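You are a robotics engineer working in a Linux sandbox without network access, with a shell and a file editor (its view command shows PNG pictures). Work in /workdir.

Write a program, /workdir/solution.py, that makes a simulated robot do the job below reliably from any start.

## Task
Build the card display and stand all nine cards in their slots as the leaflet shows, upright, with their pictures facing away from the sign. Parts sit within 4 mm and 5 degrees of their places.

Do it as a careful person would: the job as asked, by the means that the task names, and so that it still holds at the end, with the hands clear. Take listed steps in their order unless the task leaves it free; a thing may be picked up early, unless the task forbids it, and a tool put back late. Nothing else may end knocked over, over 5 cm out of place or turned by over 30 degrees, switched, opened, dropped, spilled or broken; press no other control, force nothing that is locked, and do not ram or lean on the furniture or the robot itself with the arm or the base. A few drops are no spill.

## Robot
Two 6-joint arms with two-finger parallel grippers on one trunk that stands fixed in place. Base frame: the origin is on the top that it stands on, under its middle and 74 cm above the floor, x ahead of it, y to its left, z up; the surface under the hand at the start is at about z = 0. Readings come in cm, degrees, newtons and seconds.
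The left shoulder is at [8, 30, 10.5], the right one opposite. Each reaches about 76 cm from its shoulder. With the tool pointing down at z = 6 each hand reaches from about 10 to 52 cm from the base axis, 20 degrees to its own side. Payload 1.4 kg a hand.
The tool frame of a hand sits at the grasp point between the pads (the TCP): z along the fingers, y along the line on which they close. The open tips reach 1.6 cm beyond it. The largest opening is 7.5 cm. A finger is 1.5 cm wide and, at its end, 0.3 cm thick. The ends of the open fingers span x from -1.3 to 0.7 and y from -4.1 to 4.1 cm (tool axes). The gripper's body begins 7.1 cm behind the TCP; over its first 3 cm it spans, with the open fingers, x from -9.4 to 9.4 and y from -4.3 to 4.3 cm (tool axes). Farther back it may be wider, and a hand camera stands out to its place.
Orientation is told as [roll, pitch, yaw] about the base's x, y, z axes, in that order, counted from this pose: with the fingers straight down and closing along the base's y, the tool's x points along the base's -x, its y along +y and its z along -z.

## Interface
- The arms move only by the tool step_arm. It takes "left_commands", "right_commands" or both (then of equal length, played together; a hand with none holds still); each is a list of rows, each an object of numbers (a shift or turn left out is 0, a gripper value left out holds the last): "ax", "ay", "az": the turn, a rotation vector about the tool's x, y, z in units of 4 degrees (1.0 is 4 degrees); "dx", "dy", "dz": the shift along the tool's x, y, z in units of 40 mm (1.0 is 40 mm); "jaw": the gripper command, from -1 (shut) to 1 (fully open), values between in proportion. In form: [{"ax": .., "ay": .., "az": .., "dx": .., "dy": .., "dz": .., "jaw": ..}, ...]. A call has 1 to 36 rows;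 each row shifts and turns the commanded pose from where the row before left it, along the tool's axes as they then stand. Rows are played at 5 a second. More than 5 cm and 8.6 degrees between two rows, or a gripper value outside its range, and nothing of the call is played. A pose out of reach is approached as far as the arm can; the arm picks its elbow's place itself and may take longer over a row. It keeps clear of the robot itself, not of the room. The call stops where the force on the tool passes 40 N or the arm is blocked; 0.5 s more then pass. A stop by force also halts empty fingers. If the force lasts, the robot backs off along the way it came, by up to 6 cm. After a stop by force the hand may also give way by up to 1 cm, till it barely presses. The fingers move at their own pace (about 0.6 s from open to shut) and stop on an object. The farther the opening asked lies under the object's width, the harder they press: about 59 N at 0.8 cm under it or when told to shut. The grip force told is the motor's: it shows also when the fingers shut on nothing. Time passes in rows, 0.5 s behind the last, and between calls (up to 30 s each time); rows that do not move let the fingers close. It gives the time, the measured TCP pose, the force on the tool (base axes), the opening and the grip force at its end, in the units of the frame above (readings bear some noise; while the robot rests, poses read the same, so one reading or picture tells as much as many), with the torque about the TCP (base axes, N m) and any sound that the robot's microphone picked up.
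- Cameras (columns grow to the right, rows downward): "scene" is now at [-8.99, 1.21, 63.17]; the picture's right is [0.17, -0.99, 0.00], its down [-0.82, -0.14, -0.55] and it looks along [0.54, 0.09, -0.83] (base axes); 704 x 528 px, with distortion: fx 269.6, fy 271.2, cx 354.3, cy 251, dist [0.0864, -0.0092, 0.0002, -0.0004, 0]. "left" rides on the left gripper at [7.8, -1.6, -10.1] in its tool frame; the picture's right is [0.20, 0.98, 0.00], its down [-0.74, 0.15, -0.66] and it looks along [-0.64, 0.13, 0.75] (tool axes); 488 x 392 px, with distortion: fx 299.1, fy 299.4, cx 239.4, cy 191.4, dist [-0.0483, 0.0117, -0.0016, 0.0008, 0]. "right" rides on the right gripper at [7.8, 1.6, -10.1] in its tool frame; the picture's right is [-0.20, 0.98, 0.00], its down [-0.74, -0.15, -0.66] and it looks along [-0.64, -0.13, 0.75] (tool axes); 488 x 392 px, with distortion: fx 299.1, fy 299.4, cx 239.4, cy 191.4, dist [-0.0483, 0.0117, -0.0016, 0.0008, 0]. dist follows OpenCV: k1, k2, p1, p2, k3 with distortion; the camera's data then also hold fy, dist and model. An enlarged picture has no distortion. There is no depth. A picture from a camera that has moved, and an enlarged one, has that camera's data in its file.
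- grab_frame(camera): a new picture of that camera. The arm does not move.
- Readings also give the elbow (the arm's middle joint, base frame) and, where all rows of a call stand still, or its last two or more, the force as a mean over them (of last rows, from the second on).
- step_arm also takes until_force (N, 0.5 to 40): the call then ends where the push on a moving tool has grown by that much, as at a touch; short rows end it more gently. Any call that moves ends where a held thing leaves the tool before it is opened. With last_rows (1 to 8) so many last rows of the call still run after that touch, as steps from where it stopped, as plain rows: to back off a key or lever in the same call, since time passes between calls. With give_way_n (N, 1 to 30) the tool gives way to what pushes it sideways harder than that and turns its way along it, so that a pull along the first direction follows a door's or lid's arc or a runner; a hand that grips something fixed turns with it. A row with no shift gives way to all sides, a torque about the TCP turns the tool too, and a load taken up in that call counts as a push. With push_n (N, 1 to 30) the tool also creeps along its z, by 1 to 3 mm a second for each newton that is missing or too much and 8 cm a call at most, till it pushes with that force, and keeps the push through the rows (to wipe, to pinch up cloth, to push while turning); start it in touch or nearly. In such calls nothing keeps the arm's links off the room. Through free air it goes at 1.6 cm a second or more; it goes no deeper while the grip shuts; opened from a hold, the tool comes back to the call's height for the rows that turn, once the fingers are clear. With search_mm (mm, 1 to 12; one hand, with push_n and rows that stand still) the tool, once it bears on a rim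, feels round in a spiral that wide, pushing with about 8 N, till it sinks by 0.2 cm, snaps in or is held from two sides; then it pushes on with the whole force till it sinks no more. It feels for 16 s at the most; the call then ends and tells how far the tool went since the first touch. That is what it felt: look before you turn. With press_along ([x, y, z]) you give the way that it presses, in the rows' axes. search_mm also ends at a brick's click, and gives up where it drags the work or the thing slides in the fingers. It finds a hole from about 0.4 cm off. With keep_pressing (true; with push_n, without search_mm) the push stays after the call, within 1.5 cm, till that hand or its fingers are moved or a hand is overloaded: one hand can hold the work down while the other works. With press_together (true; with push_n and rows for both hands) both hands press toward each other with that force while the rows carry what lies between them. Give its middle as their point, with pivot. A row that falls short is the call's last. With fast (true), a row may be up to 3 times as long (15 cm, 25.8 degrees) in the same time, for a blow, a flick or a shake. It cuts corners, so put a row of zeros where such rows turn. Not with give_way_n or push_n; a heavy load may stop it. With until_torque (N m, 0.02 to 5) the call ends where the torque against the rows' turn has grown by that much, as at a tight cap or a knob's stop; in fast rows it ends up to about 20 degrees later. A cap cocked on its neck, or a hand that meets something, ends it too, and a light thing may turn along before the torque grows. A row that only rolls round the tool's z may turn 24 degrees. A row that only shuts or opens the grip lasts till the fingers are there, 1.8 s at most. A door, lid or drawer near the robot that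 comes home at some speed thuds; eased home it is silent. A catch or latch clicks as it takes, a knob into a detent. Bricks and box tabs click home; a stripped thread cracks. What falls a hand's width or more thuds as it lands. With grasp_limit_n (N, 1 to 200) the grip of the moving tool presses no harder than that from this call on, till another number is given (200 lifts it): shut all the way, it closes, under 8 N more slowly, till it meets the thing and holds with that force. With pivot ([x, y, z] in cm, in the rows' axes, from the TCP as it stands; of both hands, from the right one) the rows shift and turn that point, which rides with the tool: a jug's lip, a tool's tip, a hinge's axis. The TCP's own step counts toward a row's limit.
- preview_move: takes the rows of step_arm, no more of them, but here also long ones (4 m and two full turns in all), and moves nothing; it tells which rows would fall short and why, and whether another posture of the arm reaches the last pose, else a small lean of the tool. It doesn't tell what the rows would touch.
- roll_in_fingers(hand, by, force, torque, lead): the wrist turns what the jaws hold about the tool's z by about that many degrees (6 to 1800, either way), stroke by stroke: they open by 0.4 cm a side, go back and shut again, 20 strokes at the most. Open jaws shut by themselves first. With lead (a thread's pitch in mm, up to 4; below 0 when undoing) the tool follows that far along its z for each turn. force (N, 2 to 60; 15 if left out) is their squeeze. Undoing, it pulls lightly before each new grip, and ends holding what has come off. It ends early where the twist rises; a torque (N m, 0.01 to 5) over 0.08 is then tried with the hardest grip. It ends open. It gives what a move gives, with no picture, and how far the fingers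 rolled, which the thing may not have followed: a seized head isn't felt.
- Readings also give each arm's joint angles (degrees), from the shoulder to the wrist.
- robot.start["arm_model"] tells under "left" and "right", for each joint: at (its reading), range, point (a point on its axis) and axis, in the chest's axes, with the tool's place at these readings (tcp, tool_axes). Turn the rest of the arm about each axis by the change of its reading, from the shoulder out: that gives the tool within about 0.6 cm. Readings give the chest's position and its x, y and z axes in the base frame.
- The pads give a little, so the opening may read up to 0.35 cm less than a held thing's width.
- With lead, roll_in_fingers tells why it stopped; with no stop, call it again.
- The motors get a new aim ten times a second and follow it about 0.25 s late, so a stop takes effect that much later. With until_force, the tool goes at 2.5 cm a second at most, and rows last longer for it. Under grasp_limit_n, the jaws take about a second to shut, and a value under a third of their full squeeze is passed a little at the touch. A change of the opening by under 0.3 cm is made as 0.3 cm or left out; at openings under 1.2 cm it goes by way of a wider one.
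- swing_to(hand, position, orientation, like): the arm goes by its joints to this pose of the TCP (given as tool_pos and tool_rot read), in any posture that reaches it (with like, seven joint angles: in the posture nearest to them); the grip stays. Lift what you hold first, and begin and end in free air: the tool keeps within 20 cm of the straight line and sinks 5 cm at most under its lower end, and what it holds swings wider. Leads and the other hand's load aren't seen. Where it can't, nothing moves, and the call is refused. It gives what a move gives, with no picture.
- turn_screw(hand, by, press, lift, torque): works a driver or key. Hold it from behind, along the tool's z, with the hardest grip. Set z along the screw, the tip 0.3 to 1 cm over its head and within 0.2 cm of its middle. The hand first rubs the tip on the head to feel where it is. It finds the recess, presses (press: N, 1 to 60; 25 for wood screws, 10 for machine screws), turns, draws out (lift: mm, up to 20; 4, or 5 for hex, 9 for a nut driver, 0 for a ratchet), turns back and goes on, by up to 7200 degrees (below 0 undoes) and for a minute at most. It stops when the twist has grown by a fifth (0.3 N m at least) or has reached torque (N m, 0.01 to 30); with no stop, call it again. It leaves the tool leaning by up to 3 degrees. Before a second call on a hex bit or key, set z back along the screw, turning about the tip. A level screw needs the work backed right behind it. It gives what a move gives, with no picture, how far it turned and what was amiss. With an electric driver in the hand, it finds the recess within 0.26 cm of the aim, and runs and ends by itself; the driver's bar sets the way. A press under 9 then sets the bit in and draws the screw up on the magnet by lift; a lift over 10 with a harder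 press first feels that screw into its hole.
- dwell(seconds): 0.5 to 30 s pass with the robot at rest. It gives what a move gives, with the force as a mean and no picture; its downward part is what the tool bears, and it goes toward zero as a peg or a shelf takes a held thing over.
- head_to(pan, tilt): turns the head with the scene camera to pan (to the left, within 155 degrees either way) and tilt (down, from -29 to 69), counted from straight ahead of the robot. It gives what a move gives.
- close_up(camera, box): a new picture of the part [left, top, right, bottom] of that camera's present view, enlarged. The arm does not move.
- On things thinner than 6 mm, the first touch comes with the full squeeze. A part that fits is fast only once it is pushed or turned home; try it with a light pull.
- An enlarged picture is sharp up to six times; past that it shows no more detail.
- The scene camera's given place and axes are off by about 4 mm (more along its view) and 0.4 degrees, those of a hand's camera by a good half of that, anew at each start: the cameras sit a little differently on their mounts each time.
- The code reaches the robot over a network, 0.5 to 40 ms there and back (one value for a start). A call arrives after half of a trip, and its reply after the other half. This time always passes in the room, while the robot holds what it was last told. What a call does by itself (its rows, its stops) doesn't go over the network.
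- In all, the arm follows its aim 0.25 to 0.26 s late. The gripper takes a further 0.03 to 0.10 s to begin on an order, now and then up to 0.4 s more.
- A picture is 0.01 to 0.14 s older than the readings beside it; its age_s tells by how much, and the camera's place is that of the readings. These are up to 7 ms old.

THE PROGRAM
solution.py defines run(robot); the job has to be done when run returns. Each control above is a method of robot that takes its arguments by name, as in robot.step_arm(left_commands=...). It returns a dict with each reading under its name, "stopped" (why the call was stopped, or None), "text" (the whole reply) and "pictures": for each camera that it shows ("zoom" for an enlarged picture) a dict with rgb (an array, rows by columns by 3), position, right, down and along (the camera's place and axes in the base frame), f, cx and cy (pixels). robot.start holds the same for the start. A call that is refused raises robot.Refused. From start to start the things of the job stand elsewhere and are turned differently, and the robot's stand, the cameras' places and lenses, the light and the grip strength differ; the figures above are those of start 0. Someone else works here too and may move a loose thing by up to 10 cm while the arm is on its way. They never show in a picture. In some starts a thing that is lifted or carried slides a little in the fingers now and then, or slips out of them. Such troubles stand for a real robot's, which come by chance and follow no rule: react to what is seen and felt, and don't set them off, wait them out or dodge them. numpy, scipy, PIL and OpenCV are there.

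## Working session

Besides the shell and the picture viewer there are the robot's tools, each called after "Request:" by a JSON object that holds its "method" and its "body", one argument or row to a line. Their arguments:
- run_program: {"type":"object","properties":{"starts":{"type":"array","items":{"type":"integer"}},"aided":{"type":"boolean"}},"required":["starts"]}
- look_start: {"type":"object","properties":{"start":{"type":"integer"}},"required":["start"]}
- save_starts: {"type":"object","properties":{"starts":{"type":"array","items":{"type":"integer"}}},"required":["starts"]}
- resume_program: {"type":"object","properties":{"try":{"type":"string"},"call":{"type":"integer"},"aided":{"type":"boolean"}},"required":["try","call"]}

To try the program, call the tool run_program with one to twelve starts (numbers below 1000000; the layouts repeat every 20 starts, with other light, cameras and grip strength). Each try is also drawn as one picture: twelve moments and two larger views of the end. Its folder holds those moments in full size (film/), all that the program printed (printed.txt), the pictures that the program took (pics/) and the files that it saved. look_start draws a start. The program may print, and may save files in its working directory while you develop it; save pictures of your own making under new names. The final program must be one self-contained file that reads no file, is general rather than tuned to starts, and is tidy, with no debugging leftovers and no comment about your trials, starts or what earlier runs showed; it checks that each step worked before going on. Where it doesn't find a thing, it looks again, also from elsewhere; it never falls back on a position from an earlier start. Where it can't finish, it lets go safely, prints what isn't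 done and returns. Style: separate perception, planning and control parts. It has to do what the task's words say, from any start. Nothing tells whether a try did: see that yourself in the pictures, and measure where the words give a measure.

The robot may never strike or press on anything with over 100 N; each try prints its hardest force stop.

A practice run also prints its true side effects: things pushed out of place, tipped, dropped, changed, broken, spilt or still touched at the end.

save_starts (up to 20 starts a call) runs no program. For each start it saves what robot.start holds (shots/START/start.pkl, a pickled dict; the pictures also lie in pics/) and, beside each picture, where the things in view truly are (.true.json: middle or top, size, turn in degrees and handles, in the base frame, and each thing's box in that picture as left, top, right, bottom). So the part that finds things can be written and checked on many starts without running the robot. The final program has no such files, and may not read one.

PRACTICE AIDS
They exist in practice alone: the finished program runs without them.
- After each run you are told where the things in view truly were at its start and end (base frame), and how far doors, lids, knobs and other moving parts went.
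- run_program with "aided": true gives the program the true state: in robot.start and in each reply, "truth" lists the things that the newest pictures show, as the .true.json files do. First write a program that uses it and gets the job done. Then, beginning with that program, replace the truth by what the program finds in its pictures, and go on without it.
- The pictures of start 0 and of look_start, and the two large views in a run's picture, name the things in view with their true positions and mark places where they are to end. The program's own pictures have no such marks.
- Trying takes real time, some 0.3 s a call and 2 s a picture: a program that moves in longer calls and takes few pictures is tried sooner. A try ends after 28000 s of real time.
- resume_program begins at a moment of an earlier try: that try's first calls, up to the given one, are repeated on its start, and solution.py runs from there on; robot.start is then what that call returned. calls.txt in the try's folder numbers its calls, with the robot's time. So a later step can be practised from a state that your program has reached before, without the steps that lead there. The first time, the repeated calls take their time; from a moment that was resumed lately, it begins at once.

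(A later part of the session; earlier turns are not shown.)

```bash
cd /workdir; cat src/70_task.py src/80_job.py
```

```text
# ======================================================================================
# The task
# ======================================================================================

RAISED = np.array([0.0, -15.0, 80.0, 40.0, 90.0, 0.0])       # well above everything on the table
TALLEST = 27.0
SEEN = 0.5                # this share of its edges shows that a thing is there
SCAN_POINTS = sorted(itertools.product((45, 65, 25), (-12, -42, 18)), key=lambda p: abs(p[0] - 45) + abs(p[1] + 12))


class Bench:
    """The things on the table, and the looking that keeps them known."""

    def __init__(self, robot):
        self.world = world = World(robot.start)
        self.driver = Driver(robot, world)
        self.left, self.right = world.arms["left"], world.arms["right"]
        self.random = np.random.default_rng(0)
        self.base, self.white_tray, self.green_tray, self.leaflet = self.fixtures = [
            world.add(name, None, np.eye(4), np.zeros(6), shape)
            for name, shape in (("base", base_shape()), ("white tray", white_tray_shape()),
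                                ("green tray", green_tray_shape()), ("leaflet", leaflet_shape()))]
        for root in self.fixtures:
            root.known = False
        held, lying = spread(0.5, 0.4, 0.04, 0.02), spread(0.05, 0.5, 0.15, 0.02)
        self.sides = [world.add("side", self.white_tray, pose((*place, TRAY_FLOOR)), held, side_shape())
                      for place in SIDE_HOLDERS]
        self.posts = [world.add("post", self.white_tray, pose((*place, TRAY_FLOOR)), held, post_shape())
                      for place in POST_HOLDERS]
        self.cards = [world.add(paint + " card", self.white_tray, pose((*place, CARD_HOLDER_FLOOR)), held, card_shape(paint))
                      for place, paint in zip(CARD_HOLDERS, PACKED_CARDS)]
        for parts, depth in ((self.sides, HOLDER_TOP - TRAY_FLOOR), (self.posts, POST_HOLDER_TOP - TRAY_FLOOR),
                             (self.cards, HOLDER_TOP - CARD_HOLDER_FLOOR)):
            for part in parts:
                part.depth = depth
        self.shelves = [world.add("shelf", self.green_tray, pose((0, y, TRAY_FLOOR)), lying, shelf_shape())
                        for y in SHELF_PLACES]
        self.sign = world.add("sign", self.green_tray, pose((0, SIGN_PLACE, TRAY_FLOOR)), lying, sign_shape())
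        self.matches = {}       # for each thing, the share of its edges that was found when it was last in view

    def other(self, arm):
        return self.left if arm is self.right else self.right

    def go(self, arm, posture, opening=None):
        """Take the arm to a posture, round everything; the other arm makes way if it has to."""
        self.make_way(arm, posture[None], opening)
        for crowded in (True, False):
            router = Router(Room(self.world, arm), max(arm.opening, opening or 0), arm.load(), self.random)
            way = router.route(arm.joints, posture, 150 if crowded else 700)
            if way is not None:
                return self.driver.follow(arm, way[1:], 0.7 if arm.held() else 1.0, opening)
            if crowded and not self.other(arm).held():
                self.park(self.other(arm))
        raise Trouble(f"the {arm.hand} arm finds no way")

    def make_way(self, arm, postures, opening=None):
        alone, together = (Room(self.world, arm, other_arm=both).gaps(postures, opening or arm.opening, arm.load())
                           for both in (False, True))
        if np.any(together < np.minimum(alone, 1.5) - 0.01) and not self.other(arm).held():
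            self.park(self.other(arm))

    def park(self, arm):
        posture = RAISED + np.eye(6)[0] * (30 if arm is self.left else -30)
        if np.abs(arm.joints - posture).max() > 3:
            way = Router(Room(self.world, arm), arm.opening, arm.load(), self.random).route(arm.joints, posture, 700)
            if way is None:
                raise Trouble(f"the {arm.hand} arm finds no way out")
            self.driver.follow(arm, way[1:])
            self.driver.anchor(arm)

    def look(self, arm, box=None):
        """Take a picture, and fit all that is known to it."""
        view = View(self.world, arm, self.driver.picture(arm, box))
        fits = {root: fit_view(self.world, view, self.world.family(root))
                for root in self.world.roots() if root is not self.leaflet}
        for fit in fits.values():
            self.matches.update(fit.matches)
        return view, fits

    def look_from_above(self, arm, point):
        options = viewpoints(Room(self.world, arm), np.r_[point, 2.0], (32, 55), self.random, 40, TALLEST)
        if not len(options):
            return None
        back = unit((arm.true_tool(options) @ arm.camera.local)[:, :3, 3] - np.r_[point, 2.0])
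        self.go(arm, options[np.argmax(back[:, 2] - 0.002 * np.linalg.norm((options - arm.joints) * LEVERS, axis=1)
                                       + self.random.uniform(0, 0.15, len(options)))])
        return self.look(arm)[0]

    def survey(self):
        """Raise the arms, then find the base, the trays and the leaflet from high above."""
        for arm in self.world.arms.values():
            self.driver.follow(arm, [RAISED])
            self.driver.anchor(arm)
        for arm in (self.right, self.left, self.right):
            for point in SCAN_POINTS:
                view = self.look_from_above(arm, point)
                for root in self.fixtures:
                    if view and not root.known and (root is self.base or self.base.known):
                        locate(self.world, view, root)
                if all(root.known for root in self.fixtures):
                    return
            self.park(arm)
        raise Trouble("not found: " + ", ".join(root.name for root in self.fixtures if not root.known))

    def look_for(self, arm, point, matter, distances, things=None, ceiling=0.0):
        """Go where a picture tells most about what matters, and take it."""
        options = viewpoints(Room(self.world, arm), point, distances, self.random, 14, ceiling)
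        gains = [gain_of_view(self.world, arm, option, things or self.world.things(), matter)
                 - 0.002 * np.linalg.norm((option - arm.joints) * LEVERS) for option in options]
        if gains:
            self.go(arm, options[np.argmax(gains)])
            self.look(arm)

    def calibrate(self, arm, things):
        """Learn the errors of the arm's readings from pictures of these things out of many postures."""
        every = np.eye(len(self.world.covariance))
        matter = np.vstack([every[arm.zeros.unknowns] / 0.05,
                            every[arm.mount.unknowns] / spread(0.03, 0.03, 0.03, 0.03)[:, None],
                            every[arm.camera.unknowns] / spread(0.03, 0.03, 0.02, 0.02)[:, None]])
        for count, thing in enumerate(things):
            self.look_for(arm, thing.pose()[:3, 3], matter, (18, 50), ceiling=(TALLEST, 22, 14, 8)[min(count, 3)])

    def measure(self, matter, things, details, observers, most=4):
        """Take pictures until the errors that matter (a function that gives their rows) are each known to within one.

        The details are sets of points that are worth enlarging. Only the observers may move for a better view.
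        """
        used = set()
        for _ in range(most):
            rows = matter()
            say('    doubt %.2f'%self.world.doubt_of(rows))  # dbg
            if self.world.doubt_of(rows) < 1:
                return True
            stands = [(arm, arm.joints, 0.0) for arm in self.world.arms.values()]
            for arm in observers:
                stands += [(arm, posture, 0.25 + 0.002 * np.linalg.norm((posture - arm.joints) * LEVERS)) for posture in
                           viewpoints(Room(self.world, arm), np.vstack(details).mean(0), (16, 42), self.random, 8)]
            options = [(gain_of_view(self.world, arm, posture, things, rows, points) - cost, arm, posture, number)
                       for arm, posture, cost in stands for number, points in enumerate(details)
                       if (arm, number) not in used or cost]
            gain, arm, posture, number = max(options, key=lambda option: option[0], default=(0, None, None, 0))
            if gain < 0.08:
                break
            if posture is not arm.joints:
                self.go(arm, posture)
                used = {each for each in used if each[0] is not arm}
            used.add((arm, number))
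            self.look(arm, Sight(arm, details[number]).box)
        return self.world.doubt_of(matter()) < 1

    def free_arms(self, point):
        """The arms that hold nothing, the nearer first."""
        return sorted((arm for arm in self.world.arms.values() if not arm.held()),
                      key=lambda arm: np.linalg.norm(arm.chain.foot - point))

    def confirm(self, thing):
        """Make sure by a new picture that a thing is where it is thought to be, or else find it."""
        self.matches.pop(thing, None)
        middle = transform(thing.pose(), thing.shape.skin).mean(0)
        for arm in self.free_arms(middle)[:1] * 2:
            rows = np.eye(len(self.world.covariance))[thing.unknowns] / spread(0.2, 0.2, 0.03, 0.03)[:, None]
            self.look_for(arm, middle, rows, (22, 50), [thing], 8.0)
            if self.matches.get(thing, 0) > SEEN:
                return
        self.find(thing)

    def find(self, thing):
        """Search for a thing that is not where it was, and for what it stood on."""
        last = thing.pose()[:3, 3]
        for point in [last[:2], last[:2]] + SCAN_POINTS:
            for arm in self.free_arms(np.r_[point, 0]):
                view = self.look_from_above(arm, point)
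                for each in thing.lineage()[::-1] if view else []:
                    if self.matches.get(each, 0) < SEEN:
                        fit, _ = locate(self.world, view, each)
                        self.matches.update(fit.matches if fit else {})
                if self.matches.get(thing, 0) > SEEN:
                    return
        raise Trouble(f"the {thing.name} is not to be found")


class Job:
    """The leaflet's steps."""

    def __init__(self, bench):
        self.bench, self.world, self.hands = bench, bench.world, Hands(bench)
        self.planner = TransferPlanner(bench.world, bench.random)
        self.steps = leaflet_steps()
        self.places = [place for step in self.steps for place in step]

    def get_to_know(self):
        bench = self.bench
        base, white, green, _ = bench.fixtures
        bench.survey()
        bench.calibrate(bench.right, (base, green, base, white, base, green, base, base))
        bench.park(bench.right)
        bench.calibrate(bench.left, (base, base, white, base, green, white, base, base))
        bench.park(bench.left)

    def set_base(self):
        """Slide the base to where the right arm reaches all of its places."""
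        bench = self.bench
        for _ in range(10):
            way, gain = base_way(self.world, bench.base, bench.right, bench.random)
            say('base at',flat_row(way[0])/[1,1,DEG],'to',flat_row(way[-1])/[1,1,DEG],gain)  # dbg
            if gain < 1.2:
                return
            self.hands.slide_base(*wall_stroke(self.world, bench.base, way))
            for thing in bench.fixtures[:3]:
                if self.world.doubt_of(np.eye(len(self.world.covariance))[thing.unknowns][3:]) > 0.2:
                    bench.confirm(thing)

    def spare_parts(self, place):
        used = [other.part for other in self.places]
        return [thing for thing in self.world.frames if thing.name == place.kind and thing not in used]

    def plan(self, place):
        """The part to use for a place, and the legs of its way there."""
        bench, aim = self.bench, aim_for(place, self.bench.base)
        held = [arm.held() for arm in self.world.arms.values() if arm.held()]
        parts = sorted(self.spare_parts(place), key=lambda part: np.linalg.norm(part.pose()[:3, 3] - bench.right.chain.foot))
        for margin in LEAFLET_MARGINS:
            bench.leaflet.shape.margin = margin
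            options = [(*self.planner.plan(part, aim, place.depth, part.width if held else None), part)
                       for part in held or parts[:1 if place.kind == "shelf" else 2]]
            merit, legs, part = max(options, key=lambda option: option[0])
            say('plan',place.name,margin,'%.2f'%merit,[(l.arm.hand,l.grip[:3,3]) for l in legs or []])  # dbg
            if legs and merit + HANDOVER_COST * (len(legs) - 1) > -3.0:
                break
        return part, legs

    def fill(self, place):
        part, legs = self.plan(place)
        if not legs:
            raise Trouble(f"there is no way to bring the {place.name}")
        if not legs[0].arm.held():
            self.hands.take(part, legs[0])
        for giver, taker in zip(legs, legs[1:]):
            self.hands.hand_over(giver.arm, taker)
        self.hands.put_in(legs[-1].arm, place)
        self.bench.look(legs[-1].arm)
        say('placed',place.name,self.bench.matches.get(part),*off_of(self.hands,part,place))  # dbg
```

```bash
cd /workdir; cat src/75_hands.py src/55_sliding.py
```

```text
IN_HAND = np.array([0.4 * DEG, 2.5 * DEG, 0.4 * DEG, 0.25, 0.04, 0.25])      # doubts about a held part, in the tool's axes
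SLIDING = np.array([0, 3.5 * DEG, 0, 0.4, 0, 0.4])                           # how it may slide between the pads
GRIP_LEEWAY = np.array([1.5 * DEG, 2 * DEG, 1.5 * DEG, 0.25, 0.15, 0.25])
WALL_LEEWAY = np.array([2 * DEG, 2 * DEG, 1.5 * DEG, 0.4, 0.08, 0.2])
PUSH_DOWN = np.r_[0, 0, 0, -Z]


def around(point, size):
    return point + size * np.array(list(itertools.product((-1, 1), repeat=3)))


def held_grip(arm, width):
    return Grips(inverse(arm.held().local)[None], np.array([width]), np.zeros(1))


class Hands:
    """Taking, handing over and putting in; each is checked, and raises Trouble if it did not work."""

    def __init__(self, bench):
        self.bench, self.world, self.driver = bench, bench.world, bench.driver

    def line_to(self, arm, tool, step=0.5):
        """Postures on the straight line from where the tool is to this pose."""
        goal = arm.solve(tool)
        start = arm.true_tool(arm.joints)
        shares = np.linspace(0, 1, 2 + int(np.linalg.norm(tool[:3, 3] - start[:3, 3]) / step))[1:, None]
        postures = arm.solve(pose(start[:3, 3] + shares * (tool - start)[:3, 3], shares * turn_of(tool @ inverse(start)))
                             @ shifted(start, -start[:3, 3]))
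        if not arm.chain.slack(postures).min() > 0:
            raise Trouble(f"the {arm.hand} arm cannot reach")
        return np.vstack([postures, goal])

    def approach(self, arm, thing, grip, way_out, opening, leeway, pause=0.0):
        """Bring the open fingers round a thing: look from a little way off, then go in straight."""
        bench, planned = self.bench, thing.pose() @ grip
        way = straight_way(Room(self.world, arm, other_arm=False), planned, way_out, 4, 9, opening)
        bench.make_way(arm, way, opening)
        bench.go(arm, way[-1], opening)
        bench.matches.pop(thing, None)
        bench.look(arm)
        if bench.matches.get(thing, 1) < SEEN and thing.parent is not bench.other(arm).tool:
            raise Astray(thing)
        observers = [each for each in [bench.other(arm)] if not each.held()]
        bench.measure(lambda: self.world.errors(thing, arm.tool, planned, 0.6 * leeway), self.world.family(thing),
                      [around(planned[:3, 3], 5)], observers, 2)
        tool = thing.pose() @ grip
        say('  approach',arm.hand,thing.name,'way',len(way),'moved',(inverse(planned)@tool)[:3,3],'match',bench.matches.get(thing))  # dbg
        if np.linalg.norm((tool - planned)[:3, 3]) > 2.0:
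            raise Trouble(f"the {thing.name} has moved")
        self.driver.glide(arm, self.line_to(arm, shifted(tool, (len(way) - 1) * 0.45 * way_out), 1.0))
        self.driver.glide(arm, self.line_to(arm, shifted(tool, pause * way_out), 0.6))
        if np.linalg.norm(arm.tool.pose()[:3, 3] - tool[:3, 3] - pause * way_out) > 1.0:
            self.withdraw(arm, way_out)
            raise Trouble(f"something is in the way at the {thing.name}")
        self.driver.settle(arm, shifted(tool, pause * way_out), shifted(tool, pause * way_out), leeway, 6)
        return tool

    def withdraw(self, arm, way_out, least=4.0, most=8.0):
        room = Room(self.world, arm)
        way = straight_way(room, arm.true_tool(arm.joints), way_out, least, most, arm.opening, arm.load())
        self.driver.glide(arm, way)

    def close(self, arm, width):
        self.driver.set_fingers(arm, 0.0)
        say('  closed',arm.opening,'of',width)  # dbg
        return width - 0.45 < arm.opening < width + 0.25

    def relax(self, arm):
        """Stop pressing, so that nothing springs when the fingers open."""
        self.driver.play(arm, [arm.joints + self.driver.lead(arm, arm.joints)] * 2)

    def grasp(self, part, leg, tool, way_out):
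        """Close the fingers on a part. The pads bring it into their plane; within that it stays as it was."""
        arm = leg.arm
        tool = self.approach(arm, part, inverse(part.pose()) @ tool, way_out, finger_opening(leg.width), GRIP_LEEWAY)
        off = inverse(arm.tool.pose()) @ tool
        if not self.close(arm, leg.width):
            self.driver.set_fingers(arm, finger_opening(leg.width))
            self.withdraw(arm, way_out)
            raise Astray(part)
        self.world.attach(part, arm.tool, pose(off[:3, 3] * (1, 0, 1), turn_of(off) * Y) @ inverse(leg.grip), np.zeros(6))
        self.world.loosen(part, IN_HAND, inverse(part.local))
        part.width = leg.width

    def inspect(self, arm):
        """See how the held part sits in the fingers."""
        part, bench = arm.held(), self.bench
        for looseness in (1.0, 2.5):
            self.world.loosen(part, looseness * SLIDING, inverse(part.local))
            bench.matches.pop(part, None)
            before = part.local  # dbg
            bench.look(arm)
            say('  in hand',part.name,bench.matches.get(part),(part.local@inverse(before))[:3,3],turn_of(part.local@inverse(before))/DEG)  # dbg
            if bench.matches.get(part, 1) > SEEN:
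                return
        raise Astray(part)

    def take(self, part, leg):
        arm, depth = leg.arm, part.depth
        station = Station(Room(self.world, arm, [part], other_arm=False), part.shape, part.pose(), depth,
                          Grips(leg.grip[None], np.array([leg.width]), np.zeros(1)))
        self.grasp(part, leg, station.tools[0], station.exits[0])
        self.withdraw(arm, Z, depth + MOUTH_GAP, depth + 5)
        self.inspect(arm)

    def hand_over(self, giver, leg):
        part, taker, bench = giver.held(), leg.arm, self.bench
        width = part.width
        bench.go(giver, giver.solve(leg.meeting @ inverse(part.local)))
        self.inspect(giver)
        tool = part.pose() @ leg.grip
        self.grasp(part, leg, tool, -tool[:3, 2])
        self.driver.set_fingers(giver, finger_opening(width))
        self.withdraw(giver, -giver.tool.pose()[:3, 2], 5.0, 9.0)
        self.inspect(taker)
        bench.park(giver)

    def put_in(self, arm, place):
        """Line the held part up over its place, lower it in, press it home and let go."""
        part, bench = arm.held(), self.bench
        station = Station(Room(self.world, arm, other_arm=False), part.shape, aim_for(place, bench.base), place.depth,
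                          held_grip(arm, part.width))
        if not np.isfinite(station.merits[0]):
            raise Trouble(f"the {place.name} cannot be reached with this grip")
        turn = inverse(aim_for(place, bench.base)) @ station.tools[0] @ part.local
        part.local = part.local @ inverse(turn)
        self.world.doubt(part, np.zeros(6))
        self.world.loosen(part, IN_HAND, inverse(part.local))
        over = place.depth + MOUTH_GAP
        way = straight_way(Room(self.world, arm, other_arm=False), self.tool_over(arm, place, over), Z, 0, 3,
                           part.width, arm.load())
        bench.make_way(arm, way)
        bench.go(arm, way[-1])
        bench.matches.pop(bench.base, None)
        self.inspect(arm)
        if bench.matches.get(bench.base, 1) < SEEN:
            raise Astray(bench.base)
        for attempt in range(8):
            self.driver.glide(arm, self.line_to(arm, self.tool_over(arm, place, over), 0.4))
            if attempt:
                self.inspect(arm)
            self.line_up(arm, place, over, attempt)
            if self.enter(arm, place):
                break
        else:
            self.withdraw(arm, Z, 1.0, 4.0)
            raise Trouble(f"the {place.name} does not go in")
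        self.press_home(arm, place)
        self.relax(arm)
        place.part, part.depth = part, place.depth
        self.world.attach(part, bench.base, inverse(bench.base.pose()) @ aim_for(place, bench.base), spread(1.0, 0.4, 0.06, 0.25))
        self.driver.set_fingers(arm, finger_opening(part.width))
        self.withdraw(arm, station.exits[0])

    def tool_over(self, arm, place, height, aside=(0, 0)):
        return aim_for(place, self.bench.base) @ pose((*aside, height)) @ inverse(arm.held().local)

    def heights(self, part, place):
        """How far each end of a part is above its seat."""
        return transform(inverse(aim_for(place, self.bench.base)) @ part.pose(), place.ends)[:, 2]

    def line_up(self, arm, place, height, attempt):
        part, bench = arm.held(), self.bench
        mouth = aim_for(place, bench.base) @ pose(place.depth * Z)
        supports = [support.part if support else bench.base for support in place.supports]

        def errors():
            return np.vstack([self.world.errors(part, bench.base, mouth, place.tolerances)[:3]]
                             + [self.world.errors(part, support, mouth @ pose(end), place.tolerances)[3:] / np.sqrt(2)
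                                for end, support in zip(place.ends, supports)]) / 0.3

        ends = transform(mouth, place.ends)
        details = [np.vstack([around(end, 2.5) for end in ends] + [around(mouth[:3, 3] + 5 * Z, 2.5)])]
        details += [around(end, 3.0) for end in ends if np.linalg.norm(place.ends[0]) > 5]
        bench.measure(errors, [part] + self.world.family(bench.base), details, [bench.other(arm)])
        aside = place.tolerances[3:5] * 0.9 * min(attempt // 2, 1.5) * np.array([np.cos(2.4 * attempt), np.sin(2.4 * attempt)])
        settled = self.driver.settle(arm, self.tool_over(arm, place, height, aside), mouth, 0.45 * place.tolerances)
        say('  lined up',place.name,attempt,settled,*off_of(self,part,place),'doubt %.2f'%self.world.doubt_of(errors()))  # dbg

    def lower(self, arm, way, force):
        """Straight down by this much, and then press with this force."""
        tools = shifted(arm.true_tool(arm.joints), np.outer(np.linspace(0, way, 2 + int(way / 0.2))[1:], -Z))
        postures = arm.solve(tools)
        self.driver.glide(arm, np.vstack([postures, postures[-1:]]), force * PUSH_DOWN)

    def enter(self, arm, place):
        part = arm.held()
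        self.lower(arm, max(self.heights(part, place).mean() - place.depth + 0.5, 0.1), 0.0)
        for force in (0, 4, 8):
            if force:
                self.lower(arm, 0.1, force)
            say('   enter',force,*off_of(self,part,place),self.heights(part,place)-place.depth)  # dbg
            if self.heights(part, place).max() < place.depth - place.grab:
                return True
        self.relax(arm)
        return False

    def press_home(self, arm, place):
        part = arm.held()
        for force in (2, 7, 12, 18):
            self.lower(arm, max(self.heights(part, place).mean(), 0.05) if force == 2 else 0.1, force)
            say('   home',force,*off_of(self,part,place),self.heights(part,place))  # dbg
            if force > 2 and self.heights(part, place).max() < 0.2:
                return

    def slide_base(self, arm, grip, way):
        """Pinch a wall of the base and drag it along the way, pressing as hard as its friction asks."""
        base, driver = self.bench.base, self.driver
        tool = self.approach(arm, base, grip, Z, WALL_OPENING, WALL_LEEWAY, WALL_DEPTH + 0.4)
        self.lower(arm, WALL_DEPTH + 0.4, 0.0)
        say('  wall',(inverse(tool)@arm.tool.pose())[:3,3])  # dbg
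        if (arm.tool.pose() - tool)[2, 3] < 0.4 and self.close(arm, WALL_WIDTH):
            grip = inverse(base.pose()) @ arm.tool.pose()
            self.bench.make_way(arm, arm.solve(way @ grip), WALL_OPENING)
            driver.drag(arm, np.concatenate([way, way[-1:]]) @ grip, inverse(grip))
            self.relax(arm)
            self.relax(arm)
            base.local = flat_poses(flat_row(arm.tool.pose() @ inverse(grip)))
            self.world.doubt(base, spread(0.03, 3.0, 0.7, 0.03))
            for tray in self.bench.fixtures[1:3]:
                if footprint_gaps(way, base.shape, [tray]).min() < 2.0:
                    self.world.loosen(tray, spread(0, 1.5, 0.5, 0))
        driver.set_fingers(arm, WALL_OPENING)
        self.withdraw(arm, Z)


WORK_DISTANCE, WORK_BEARING, WORK_TURN = 37.5, 21 * DEG, 30 * DEG     # where the right arm reaches every place
WALL_X, WALL_WIDTH, WALL_OPENING, WALL_DEPTH = 13.24, 1.52, 2.05, 1.1    # the base's wall outside a slot


def flat_poses(rows, height=0.0):
    """Poses from rows of x, y and yaw."""
    cosine, sine = np.cos(rows[..., 2:]), np.sin(rows[..., 2:])
    return from_axes(cosine * X + sine * Y, cosine * Y - sine * X, Z, rows * (1, 1, 0) + height * Z)


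def flat_row(p):
    return np.r_[p[:2, 3], yaw_of(p)]


def footprint_gaps(poses, shape, things):
    """How far a shape at each of these poses is from the things, seen from above; below zero where they overlap."""
    half, gaps = np.ptp(shape.skin, axis=0)[:2] / 2, np.full(poses.shape[:-2], 50.0)
    for thing in things:
        frame = flat_poses(flat_row(thing.pose()))
        outline = transform(inverse(frame) @ thing.pose(), thing.shape.skin)
        other = np.ptp(outline, axis=0)[:2] / 2
        relative = inverse(frame @ pose((outline.min(0) + outline.max(0)) / 2)) @ poses
        turn, shift = relative[..., :2, :2], relative[..., :2, 3]
        apart = np.maximum(np.abs(shift) - other - np.abs(turn) @ half,
                           np.abs(np.einsum("...ij,...i->...j", turn, shift)) - half - other @ np.abs(turn))
        gaps = np.minimum(gaps, apart.max(-1))
    return gaps


def awkwardness(rows, arm):
    """How far these places of the base are from the one that suits the arm best."""
    x, y = np.moveaxis(rows[..., :2] - arm.chain.foot[:2], -1, 0)
    bearing = np.arctan2(y, x)
    turn = (rows[..., 2] - bearing - WORK_TURN + np.pi) % (2 * np.pi) - np.pi
    return ((np.hypot(x, y) - WORK_DISTANCE) / 2) ** 2 + ((bearing - WORK_BEARING) / 0.12) ** 2 + (turn / 0.12) ** 2


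def base_way(world, base, arm, random):
    """Poses through which to slide the base to where the arm can build on it, and how much better that place is."""
    start = flat_row(base.pose())
    others = [root for root in world.roots() if root is not base]
    share = np.linspace(0, 1, 41)[:, None]
    blend = np.array([1, 4, 6, 4, 1]) * share ** np.arange(5) * (1 - share) ** np.arange(4, -1, -1)

    def place_costs(rows, gaps):
        return awkwardness(rows, arm) + 2 * np.maximum(1.0 - gaps, 0) ** 2

    def costs(controls):
        ways = blend @ controls
        gaps = footprint_gaps(flat_poses(ways), base.shape, others)
        steps = np.linalg.norm(np.diff(ways, axis=1) * (1, 1, 14), axis=-1)
        return (place_costs(ways[:, -1], gaps[:, -1]) + 0.05 * np.sqrt(len(share) * (steps ** 2).sum(1))
                + 0.15 * (np.maximum(1.0 - gaps[:, 1:], 0) ** 2 * steps).sum(1))

    goal = arm.chain.foot[:2] + WORK_DISTANCE * np.array([np.cos(WORK_BEARING), np.sin(WORK_BEARING)])
    turn = (WORK_BEARING + WORK_TURN - start[2]) % (2 * np.pi)
    options = []
    for way_round in (turn, turn - 2 * np.pi):
        mean, scatter = line(start, np.r_[goal, start[2] + way_round], 5), np.outer((0, 1, 1, 1, 0.5), (5, 5, 0.25))
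        for _ in range(25):
            tries = mean + scatter * random.standard_normal((300, 5, 3))
            best = tries[np.argsort(costs(tries))[:25]]
            mean, scatter = best.mean(0), 0.5 * (scatter + best.std(0))
        options.append(mean)
    way = blend @ options[np.argmin(costs(np.array(options)))]
    before, after = place_costs(way[[0, -1]], footprint_gaps(flat_poses(way[[0, -1]]), base.shape, others))
    return flat_poses(way), before - after


def wall_stroke(world, base, way):
    """The arm and the pinch on a wall of the base that go farthest along the way, and how far they go."""
    grips = np.array([pose((side * WALL_X, y, BASE_TOP - WALL_DEPTH), lean * DEG * X) @ pose(turn=yaw * DEG * Z)
                      @ from_axes(-X, Y, -Z, FINGER_TIP * Z)
                      for side in (-1, 1) for y in (-6, -2, 2) for lean in (-12, 0, 12) for yaw in (-90, 90)])
    options = []
    for arm in world.arms.values():
        room = Room(world, arm, world.family(base), other_arm=False)
        postures = arm.solve(way[:, None] @ grips)
        slack = np.minimum(arm.chain.slack(postures), arm.chain.slack(arm.solve(shifted(way[:, None] @ grips, 3 * Z))))
        fine = np.cumprod(slack > 6, 0).astype(bool)
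        fine[fine] = room.gaps(postures[fine], WALL_OPENING) > 0.3
        fine = np.cumprod(fine, 0).astype(bool)
        merits = fine.sum(0) + 0.2 * np.where(fine, slack, 25).min(0).clip(0, 25) * fine[0] + 4 * grips[:, 2, 2] ** 2
        options.append((merits.max(), fine.sum(0)[merits.argmax()], arm, grips[merits.argmax()]))
    _, count, arm, grip = max(options, key=lambda option: option[0])
    return arm, grip, way[:count]
```

```bash
cd /workdir; cat src/50_planning.py
```

```text
# ======================================================================================
# Planning
# ======================================================================================

LEVERS = np.array([1.0, 1.0, 0.8, 0.5, 0.4, 0.3])     # about how many cm a degree of each joint sweeps
TRUNK = balls((0, 0, 0), (-4, 0, 60), 16, 5.5)
TRAVEL_GAP, LEAST_GAP, LEAST_SLACK = 1.3, 0.15, 1.5


class Room:
    """All that one arm has to keep clear of."""

    def __init__(self, world, arm, ignore=(), other_arm=True):
        self.arm = arm
        things = [thing for thing in world.things() if thing not in ignore and arm.tool not in thing.lineage()]
        self.poses, self.halves = world.boxes(things)
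        self.halves += np.repeat([t.shape.margin for t in things], [len(t.shape.boxes) for t in things])[:, None]
        feet = [balls(each.chain.foot * (1, 1, 0.3), each.chain.foot, 2, 6.0) for each in world.arms.values()]
        self.rounds = np.vstack([TRUNK] + feet)
        for each in world.arms.values():
            if each is not arm and other_arm:
                self.add_arm(each, each.joints, each.opening)

    def add_arm(self, arm, joints, opening):
        centres, radii = arm.balls(joints, opening)
        count = sum(map(len, arm.links))
        keep = (np.arange(len(radii)) < count) | (np.arange(len(radii)) % 2 == 0)
        rows = np.concatenate([centres, np.broadcast_to(radii[:, None] + 1.2, centres.shape[:-1] + (1,))], -1)
        self.rounds = np.vstack([self.rounds, rows[..., keep, :].reshape(-1, 4)])

    def add_shape(self, shape, where):
        self.poses = np.concatenate([self.poses, where @ shape.boxes])
        self.halves = np.concatenate([self.halves, shape.halves])

    def distances(self, centres, radii, rounds=True):
        """How far each ball is from the nearest thing, or from the table top."""
        points = centres.reshape(-1, 3).astype(np.float32)
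        result = points[:, 2].copy()
        to_box = inverse(self.poses).astype(np.float32)
        turns, shifts = to_box[:, :3, :3].transpose(2, 1, 0).reshape(3, -1), to_box[:, :3, 3].T.ravel()
        halves, middles = self.halves.T.ravel().astype(np.float32), self.rounds[:, :3].T.astype(np.float32)
        for first in range(0, len(points), 2000):
            some, nearest = points[first:first + 2000], result[first:first + 2000]
            beyond = np.maximum(np.abs(some @ turns + shifts) - halves, 0).reshape(len(some), 3, -1)
            np.minimum(nearest, np.sqrt(np.einsum("nik,nik->nk", beyond, beyond).min(1, initial=1e6)), out=nearest)
            if rounds:
                squares = (some * some).sum(1)[:, None] - 2 * some @ middles + (middles * middles).sum(0)
                np.minimum(nearest, (np.sqrt(np.abs(squares)) - self.rounds[:, 3].astype(np.float32)).min(1), out=nearest)
        return result.reshape(centres.shape[:-1]) - radii

    def gaps(self, joints, opening, load=None):
        """The arm's least distance from everything in each posture, with the part that it carries."""
        if not len(joints):
            return np.zeros(0)
        centres, radii = self.arm.balls(joints, opening)
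        upper = len(self.arm.links[0])
        hand = sum(map(len, self.arm.links[:3]))
        radii = radii + np.where(np.arange(len(radii)) < hand, 0.6, 0.0)
        if load is not None:
            centres = np.concatenate([centres, transform(self.arm.true_tool(joints), load)], -2)
            radii = np.r_[radii, np.full(len(load), 0.15)]
        folded = np.linalg.norm(centres[:, hand:, None] - centres[:, None, :upper], axis=-1).min(-1)
        return np.minimum.reduce([self.distances(centres[:, upper:], radii[upper:]).min(-1),
                                  self.distances(centres[:, :upper], radii[:upper], rounds=False).min(-1),
                                  (folded - radii[hand:] - radii[0]).min(-1)])


def close_to_home(arm, postures):
    """Walls are not modelled, so the hand goes no farther out than the work itself makes it."""
    tools = arm.true_tool(postures)
    return np.linalg.norm(tools[..., :2, 3] - arm.chain.foot[:2], axis=-1) < 56


def joint_line(a, b, step):
    return line(a, b, 2 + int(np.linalg.norm((b - a) * LEVERS) / step))


class Router:
    """Finds a way through the room from one posture to another."""

    def __init__(self, room, opening, load, random):
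        self.room, self.opening, self.load, self.random = room, opening, load, random

    def reach(self, a, b):
        """The last free posture on the line from a to b. The gap asked for narrows towards the way's ends."""
        postures = joint_line(a, b, 1.2)
        from_ends = np.linalg.norm((postures[:, None] - self.ends) * LEVERS, axis=-1)
        wanted = np.minimum(TRAVEL_GAP, (self.end_gaps - 0.1 + 0.12 * from_ends).min(1))
        for first in range(1, len(postures), 12):
            some = slice(first, first + 12)
            fine = self.room.gaps(postures[some], self.opening, self.load) > wanted[some]
            if not fine.all():
                return postures[max(first + fine.argmin() - 2, 0)]
        return b

    def free(self, a, b):
        return self.reach(a, b) is b

    def route(self, start, goal, tries):
        self.set_ends(start, goal)
        if self.free(start, goal):
            return [start, goal]
        out, back = self.escape(start), self.escape(goal)
        way = self.connect(out[-1], back[-1], tries)
        return way and out[:-1] + way + back[-2::-1]

    def set_ends(self, start, goal):
        self.ends = np.array([start, goal])
        self.end_gaps = self.room.gaps(self.ends, self.opening, self.load)

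    def escape(self, posture):
        """Short steps out of a tight place, each to where there is the most room."""
        way, chain = [posture], self.room.arm.chain
        for _ in range(6):
            gap = self.room.gaps(way[-1][None], self.opening, self.load)[0]
            if gap > TRAVEL_GAP:
                break
            steps = unit(self.random.standard_normal((150, 6))) / LEVERS * self.random.uniform(1, 4, (150, 1))
            steps = steps[chain.slack(way[-1] + steps) > min(chain.slack(way[-1]), 2.0)]
            for share in (0.5, 0.25, 0.75):
                steps = steps[self.room.gaps(way[-1] + share * steps, self.opening, self.load) > gap - 0.05]
            gaps = self.room.gaps(way[-1] + steps, self.opening, self.load)
            if gaps.max(initial=gap) > gap + 0.03:
                way.append(way[-1] + steps[gaps.argmax()])
        return way

    def connect(self, start, goal, tries):
        self.set_ends(start, goal)
        if self.free(start, goal):
            return [start, goal]
        trees, arm = [[(start, None)], [(goal, None)]], self.room.arm
        for attempt in range(tries):
            grown, other = trees[attempt % 2], trees[1 - attempt % 2]
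            middle = grown[self.random.integers(len(grown))][0] if attempt % 4 < 2 else (start + goal) / 2
            scatter = self.random.uniform(5, 20 + attempt / 15) * self.random.standard_normal(6) / np.sqrt(LEVERS)
            aim = np.clip(middle + scatter - np.abs(scatter[1]) * np.eye(6)[1], arm.chain.low + 3, arm.chain.high - 3)
            if arm.chain.slack(aim) > 0 and close_to_home(arm, aim):
                reached = self.grow(grown, aim)
                if reached is not None and self.grow(other, reached) is reached:
                    halves = [self.branch(tree) for tree in trees]
                    return self.shortened(halves[0][::-1] + halves[1][1:])
        return None

    def grow(self, tree, aim):
        nearest = np.linalg.norm((np.array([posture for posture, _ in tree]) - aim) * LEVERS, axis=1).argmin()
        reached = self.reach(tree[nearest][0], aim)
        if reached is not aim and np.linalg.norm((reached - tree[nearest][0]) * LEVERS) < 2:
            return None
        tree.append((reached, nearest))
        return reached

    @staticmethod
    def branch(tree):
        postures, index = [], len(tree) - 1
        while index is not None:
            posture, index = tree[index]
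            postures.append(posture)
        return postures

    def shortened(self, way):
        for _ in range(3):
            index = 1
            while index < len(way) - 1:
                before, corner, after = way[index - 1:index + 2]
                if self.free(before, after):
                    del way[index]
                    continue
                pulled = corner + self.random.uniform(0.2, 0.6, 6) * ((before + after) / 2 - corner)
                if self.free(before, pulled) and self.free(pulled, after):
                    way[index] = pulled
                index += 1
        return way


FINGER_ROOM = 2.0          # how much wider than a part the fingers open
PAD_POINTS = np.array([(x, 0, z) for x in (-0.5, 0.4) for z in (1.3, 0.7, 0.0, -0.7)])
MOUTH_GAP = 0.45           # how far over its mouth a part is aimed before it goes in
TILTS = np.array([0, -7, 7, -14, 14]) * DEG       # a part that lies loose rolls into line with the pads


def finger_opening(width):
    return min(width + FINGER_ROOM, OPEN)


def box_distances(points, poses, halves):
    """How far each point is from the nearest of these boxes."""
    local = np.einsum("kij,...j->...ki", inverse(poses)[:, :3, :3], points) + inverse(poses)[:, :3, 3]
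    return np.linalg.norm(np.maximum(np.abs(local) - halves, 0), axis=-1).min(-1)


class Grips:
    """Ways for one arm to hold a part: tool poses in the part's frame, widths, and how good each is."""

    def __init__(self, poses, widths, merits):
        self.poses, self.widths, self.merits = poses, widths, merits

    @classmethod
    def of(cls, arm, shape, poses, widths):
        """Those whose pads lie well on the part while the gripper's body keeps off it."""
        body = arm.links[-1]
        gaps = (box_distances(transform(poses, body[:, :3]), shape.boxes, shape.halves) - body[:, 3]).min(1)
        overlap = (box_distances(transform(poses, PAD_POINTS), shape.boxes, shape.halves) < 0.02).mean(1)
        twist = shape.weight * np.linalg.norm(np.cross(poses[:, :3, 3] - shape.middle, poses[:, :3, 1]), axis=1) / 100
        return cls(poses, widths, -0.6 * (1 - overlap) - (twist / 0.14) ** 2)[(gaps > 0.7) & (overlap > 0.3)]

    def __len__(self):
        return len(self.poses)

    def __getitem__(self, index):
        return Grips(self.poses[index], self.widths[index], self.merits[index])


class Station:
    """Each grip's worth where a part is taken or left, with the tool's pose and its way off with open fingers."""

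    def __init__(self, room, shape, where, depth, grips):
        arm, count = room.arm, len(grips)
        tilts = TILTS if depth == 0 else TILTS[:1]
        rolled = pose(shape.middle, np.outer(tilts, shape.long_axis)) @ pose(-shape.middle)
        turns = (rolled[:, None] @ shape.turns).reshape(-1, 4, 4)
        tools = (where @ turns[:, None] @ grips.poses).reshape(-1, 4, 4)
        widths, rise = np.tile(grips.widths, len(turns)), (depth + MOUTH_GAP) * Z
        slack = np.minimum(*(arm.chain.slack(arm.solve(each)) for each in (tools, shifted(tools, rise))))
        ranks = np.argsort(np.argsort(-np.minimum(slack, 30).reshape(-1, count), 0), 0).ravel()
        gaps, exits = np.full(len(tools), -9.0), np.zeros((len(tools), 3))
        for width in np.unique(widths):
            chosen = np.flatnonzero((slack > LEAST_SLACK) & (ranks < 12) & (widths == width))
            gaps[chosen], exits[chosen] = self.clearances(room, tools[chosen], width, rise)
        merits = np.where(gaps > LEAST_GAP, -0.4 / np.maximum(gaps, 0.1) - 3.0 / np.clip(slack, 1, 15), -np.inf)
        merits -= np.repeat((tilts / TILTS.max()) ** 2, len(shape.turns) * count)
        best = merits.reshape(-1, count).argmax(0) * count + np.arange(count)
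        self.merits, self.tools, self.exits = merits[best], tools[best], exits[best]

    @staticmethod
    def clearances(room, tools, width, rise):
        arm, opening = room.arm, finger_opening(width)
        gaps, exits = room.gaps(arm.solve(tools), opening), np.zeros((len(tools), 3))
        for share in (0.5, 1.0):
            free = gaps > LEAST_GAP
            gaps[free] = np.minimum(gaps[free], room.gaps(arm.solve(shifted(tools[free], share * rise)), width))
        back, best = -tools[:, :3, 2], np.full(len(tools), -9.0)
        for way in (back, unit(back + Z), unit(back * (1, 1, 0.1)), unit(back * (1, 1, 0) + 3 * Z)):
            postures = [arm.solve(shifted(tools, length * way)) for length in (2, 4)]
            open_to_try = np.flatnonzero((gaps > LEAST_GAP) & (best < 0.8) & (arm.chain.slack(postures[1]) > LEAST_SLACK))
            rating = np.minimum(*(room.gaps(each[open_to_try], opening) for each in postures))
            better = rating > best[open_to_try] + 0.1
            exits[open_to_try[better]], best[open_to_try[better]] = way[open_to_try[better]], rating[better]
        return np.minimum(gaps, best + 0.1), exits


def straight_way(room, tool, direction, least, most, opening, load=None):
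    """Postures along a straight line: this far at least, and on while there is room."""
    lengths = np.linspace(0, most, 2 + int(most / 0.5))
    postures = room.arm.solve(shifted(tool, np.outer(lengths, direction)))
    slack = room.arm.chain.slack(postures)
    gaps = room.gaps(np.nan_to_num(postures), opening, load)
    fine = (slack > 0.5) & ((lengths <= least + 0.01) | (gaps > np.minimum(np.maximum.accumulate(gaps), 1.0) - 0.05))
    return postures[:max(1, int(np.cumprod(fine).sum()))]


class GripperSpace:
    """How far each point near a gripper is from it, so that two grips on one part are quickly compared."""
    LOW, HIGH, CELL = np.array([-18.0, -10, -30]), np.array([16.0, 10, 8]), 0.5

    def __init__(self, arm, opening):
        wrist = balls((-4.4, 0, -20), (-4.4, 0, -24), 2, 6.0)
        self.balls = np.vstack([arm.links[-1], finger_balls(opening), wrist])
        axes = [np.arange(low, high, self.CELL, dtype=np.float32) for low, high in zip(self.LOW, self.HIGH)]
        self.field = np.full([len(axis) for axis in axes], 9, np.float32)
        for *centre, radius in self.balls.astype(np.float32):
            x, y, z = np.ix_(*((axis - at) ** 2 for axis, at in zip(axes, centre)))
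            np.minimum(self.field, np.sqrt(x + y + z) - radius, out=self.field)

    def gaps(self, poses, other, other_poses):
        """The gap between the grippers for each pair of tool poses."""
        result = np.zeros((len(poses), len(other_poses)))
        points = transform(other_poses, other.balls[:, :3]).astype(np.float32)
        for row, to_tool in zip(result, inverse(poses).astype(np.float32)):
            cells = np.rint((points @ to_tool[:3, :3].T + (to_tool[:3, 3] - self.LOW)) / self.CELL).astype(int)
            cells = np.clip(cells, 0, np.array(self.field.shape) - 1)
            row[:] = (self.field[cells[..., 0], cells[..., 1], cells[..., 2]] - other.balls[:, 3]).min(1)
        return result


MEETING_LOW, MEETING_HIGH = np.array([18.0, -22, 16]), np.array([48.0, 22, 46])
HANDOVER_COST, MOST_GRIPS = 1.3, 130


class Leg:
    """One arm's share in moving a part: its grip, and the part's pose when it takes over from the other arm."""

    def __init__(self, arm, grip, width):
        self.arm, self.grip, self.width, self.meeting = arm, grip, width, None


class TransferPlanner:
    """Chooses the grips, and the handovers between them, that get a part from where it is to where it belongs."""

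    def __init__(self, world, random):
        self.world, self.random = world, random
        self.arms = list(world.arms.values())
        self.spaces, self.grips = {}, {}

    def space(self, arm, width):
        if (arm, width) not in self.spaces:
            self.spaces[arm, width] = GripperSpace(arm, finger_opening(width))
        return self.spaces[arm, width]

    def all_grips(self, arm, shape):
        if (arm, shape) not in self.grips:
            self.grips[arm, shape] = Grips.of(arm, shape, shape.grips, shape.widths)
        return self.grips[arm, shape]

    def rated(self, arm, part, where, depth, grips):
        room = Room(self.world, arm, [part], other_arm=False)
        merits = Station(room, part.shape, where, depth, grips).merits if len(grips) else 0.0
        return Grips(grips.poses, grips.widths, grips.merits + merits)

    def some(self, grips):
        """The better grips, with chance in the choice so that they differ."""
        order = np.argsort(-grips.merits - self.random.uniform(0, 1, len(grips)))[:MOST_GRIPS]
        return grips[order[np.isfinite(grips.merits[order])]]

    def plan(self, part, where, depth, held_width=None):
        """The legs of the best way found, with its merit."""
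        shape, options, starts, ends = part.shape, [], {}, {}
        for arm in self.arms:
            grips = self.all_grips(arm, shape)
            ends[arm] = self.rated(arm, part, where, depth, grips)
            if held_width is None:
                starts[arm] = self.rated(arm, part, part.pose(), part.depth, grips)
                direct = Grips(grips.poses, grips.widths, starts[arm].merits + ends[arm].merits - grips.merits)
            elif part.parent is arm.tool:
                starts[arm] = Grips(inverse(part.local)[None], np.array([held_width]), np.zeros(1))
                direct = self.rated(arm, part, where, depth, starts[arm])
            else:
                continue
            best = direct.merits.argmax()
            options.append((direct.merits[best], [Leg(arm, direct.poses[best], direct.widths[best])]))
        merit, legs = max(options, key=lambda option: option[0])
        stages = {arm: [self.some(grips)] for arm, grips in starts.items() if np.isfinite(grips.merits).any()}
        for count in (1, 2, 3):
            for first, before in stages.items():
                arms = [self.arms[(self.arms.index(first) + k) % 2] for k in range(count + 1)]
                if count > 1:
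                    before.append(self.some(self.between(arms[-2], shape, before[-1], arms[-3])))
                bound = before[0].merits.max() + ends[arms[-1]].merits.max(initial=-np.inf) - count * HANDOVER_COST
                if bound > merit:
                    found = self.chain(part, arms, before + [self.some(ends[arms[-1]])], merit)
                    merit, legs = found or (merit, legs)
        return merit, legs if np.isfinite(merit) else None

    def between(self, arm, shape, before, giver):
        """Grips that may serve on the way, rated by the room that they leave to the giver's."""
        grips = self.all_grips(arm, shape)
        grips = grips[self.random.permutation(len(grips))[:3 * MOST_GRIPS]]
        fits = self.pairings(giver, before[:20], arm, grips)
        return Grips(grips.poses, grips.widths, np.where(np.isfinite(fits).any(0), grips.merits, -np.inf))

    def pairings(self, giver, given, taker, taken):
        """The merit of each handover from one of these grips to one of those."""
        gaps = np.zeros((len(given), len(taken)))
        for width, other_width in itertools.product(np.unique(given.widths), np.unique(taken.widths)):
            rows, columns = np.flatnonzero(given.widths == width), np.flatnonzero(taken.widths == other_width)
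            gaps[np.ix_(rows, columns)] = self.space(giver, width).gaps(
                given.poses[rows], self.space(taker, other_width), taken.poses[columns])
        return np.where(gaps > 0.8, -0.5 / np.clip(gaps, 0.8, 3.0) - HANDOVER_COST, -np.inf)

    def chain(self, part, arms, stages, floor):
        """The best run of grips, one from each stage, for whose handovers the arms can meet."""
        if not all(map(len, stages)):
            return None
        tables = [self.pairings(arms[k], stages[k], arms[k + 1], stages[k + 1]) for k in range(len(arms) - 1)]
        for _ in range(12):
            totals, choices = stages[0].merits, []
            for table, stage in zip(tables, stages[1:]):
                choices.append((totals[:, None] + table).argmax(0))
                totals = (totals[:, None] + table).max(0) + stage.merits
            if totals.max() <= floor:
                return None
            picks = [totals.argmax()]
            for choice in choices[::-1]:
                picks.insert(0, choice[picks[0]])
            legs = [Leg(arm, stage.poses[k], stage.widths[k]) for arm, stage, k in zip(arms, stages, picks)]
            for k, (giver, taker) in enumerate(zip(legs, legs[1:])):
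                taker.meeting = self.meeting(part, giver, taker)
                if taker.meeting is None:
                    alike = [np.abs(stage.poses[:, :3, :3] - leg.grip[:3, :3]).max((1, 2)) < 0.3
                             for stage, leg in ((stages[k], giver), (stages[k + 1], taker))]
                    tables[k][np.ix_(*alike)] = -np.inf
                    break
            else:
                return totals.max(), legs
        return None

    def meeting(self, part, giver, taker, tries=25000):
        """A pose of the part in the air at which both arms reach their grips with room to spare."""
        poses = pose(self.random.uniform(MEETING_LOW, MEETING_HIGH, (tries, 3)),
                     Rotation.random(tries, self.random).as_rotvec()) @ pose(-part.shape.middle)
        merits = np.zeros(tries)
        for back, leg in itertools.product((0, 5), (giver, taker)):
            slack = leg.arm.chain.slack(leg.arm.solve(poses @ leg.grip @ pose(-back * Z)))
            poses, merits = poses[slack > 5], (merits - 1 / np.clip(slack, 1, 20))[slack > 5]
        merits -= 0.003 * poses[:, 2, 3]
        for where in poses[np.argsort(-merits)[:60]]:
            if all(self.has_room(part, where, *legs) for legs in ((giver, taker), (taker, giver))):
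                return where
        return None

    def has_room(self, part, where, leg, other_leg):
        arm, other = leg.arm, other_leg.arm
        room, opening = Room(self.world, arm, [part], other_arm=False), finger_opening(leg.width)
        postures = arm.solve(where @ leg.grip @ pose(np.outer((0, -5), Z)))
        if room.gaps(postures, opening, transform(inverse(leg.grip), part.shape.skin)).min() < 2.5:
            return False
        (centres, radii), (others, other_radii) = (arm.balls(postures, opening),
                                                   other.balls(other.solve(where @ other_leg.grip), opening))
        links = sum(map(len, arm.links[:3]))
        gaps = np.linalg.norm(centres[:, :links, None] - others, axis=-1) - radii[:links, None] - other_radii
        return gaps.min() > 2.5 and box_distances(transform(inverse(where), centres[0, :links]), part.shape.boxes,
                                                  part.shape.halves).min() > 6.5


def aim_for(place, base):
    """Where a part has to go: its place, moved along with the parts that it sits on."""
    nominal = base.pose() @ place.local
    wanted = transform(nominal, place.ends)
    actual = np.array([point if support is None else
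                       transform(support.part.pose() @ inverse(base.pose() @ support.local), point[None])[0]
                       for point, support in zip(wanted, place.supports)])
    turn = np.cross(unit(wanted[1] - wanted[0]), unit(actual[1] - actual[0]))
    return pose(actual.mean(0), turn) @ pose(-wanted.mean(0)) @ nominal


def viewpoints(room, target, distances, random, count, ceiling=0.0):
    """Free postures from which the arm's camera has the target in the open part of its picture."""
    arm, tries = room.arm, 30000
    rise, around = np.arcsin(random.uniform(0.2, 1, tries)), random.uniform(0, 2 * np.pi, tries)
    back = np.c_[np.cos(rise) * np.cos(around), np.cos(rise) * np.sin(around), np.sin(rise)]
    right = unit(np.cross(back, random.standard_normal((tries, 3))))
    cameras = from_axes(right, np.cross(right, back), -back, target + back * random.uniform(*distances, (tries, 1)))
    cameras = cameras @ pose(turn=np.c_[random.uniform(-24, -10, tries), random.uniform(-12, 12, tries),
                                        np.zeros(tries)] * DEG)
    postures = arm.solve(cameras @ inverse(arm.camera.local))
    postures = postures[arm.chain.slack(postures) > 6]
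    postures = postures[close_to_home(arm, postures)]
    centres, radii = arm.balls(postures, arm.opening)
    upper = len(arm.links[0])
    lowest = (centres[:, upper:, 2] - radii[upper:]).min(1)
    postures = postures[(lowest > ceiling) & ((postures[:, 1] < 15) | (ceiling == 0))][:4 * count]
    return postures[room.gaps(postures, arm.opening) > 2.0][:count]


def gain_of_view(world, arm, posture, things, matter, points=None):
    """How much surer a picture of these points from this posture would make us of what matters (rows of unknowns)."""
    now, arm.joints = arm.joints, posture
    samples = Samples(world, Sight(arm, points), things, 9.0)
    rates = samples.rates(world) if len(samples.rows) > 8 else np.zeros((0, len(world.covariance)))
    arm.joints = now
    if not len(rates):
        return 0.0
    weight = samples.weight * min(1.0, 40 / samples.weight.sum()) / 0.5 ** 2
    rates = np.linalg.qr(rates * np.sqrt(weight)[:, None], mode="r")
    covariance = world.covariance.copy()
    if posture is not now:
        covariance[arm.tool.unknowns], covariance[:, arm.tool.unknowns] = 0, 0
        covariance[arm.tool.unknowns, arm.tool.unknowns] = np.diag(JOINT_PLAY ** 2)
    cross = matter @ covariance @ rates.T
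    before = np.eye(len(matter)) + matter @ covariance @ matter.T
    after = before - cross @ np.linalg.solve(np.eye(len(rates)) + rates @ covariance @ rates.T, cross.T)
    return 0.5 * (np.linalg.slogdet(before)[1] - np.linalg.slogdet(after)[1])
```

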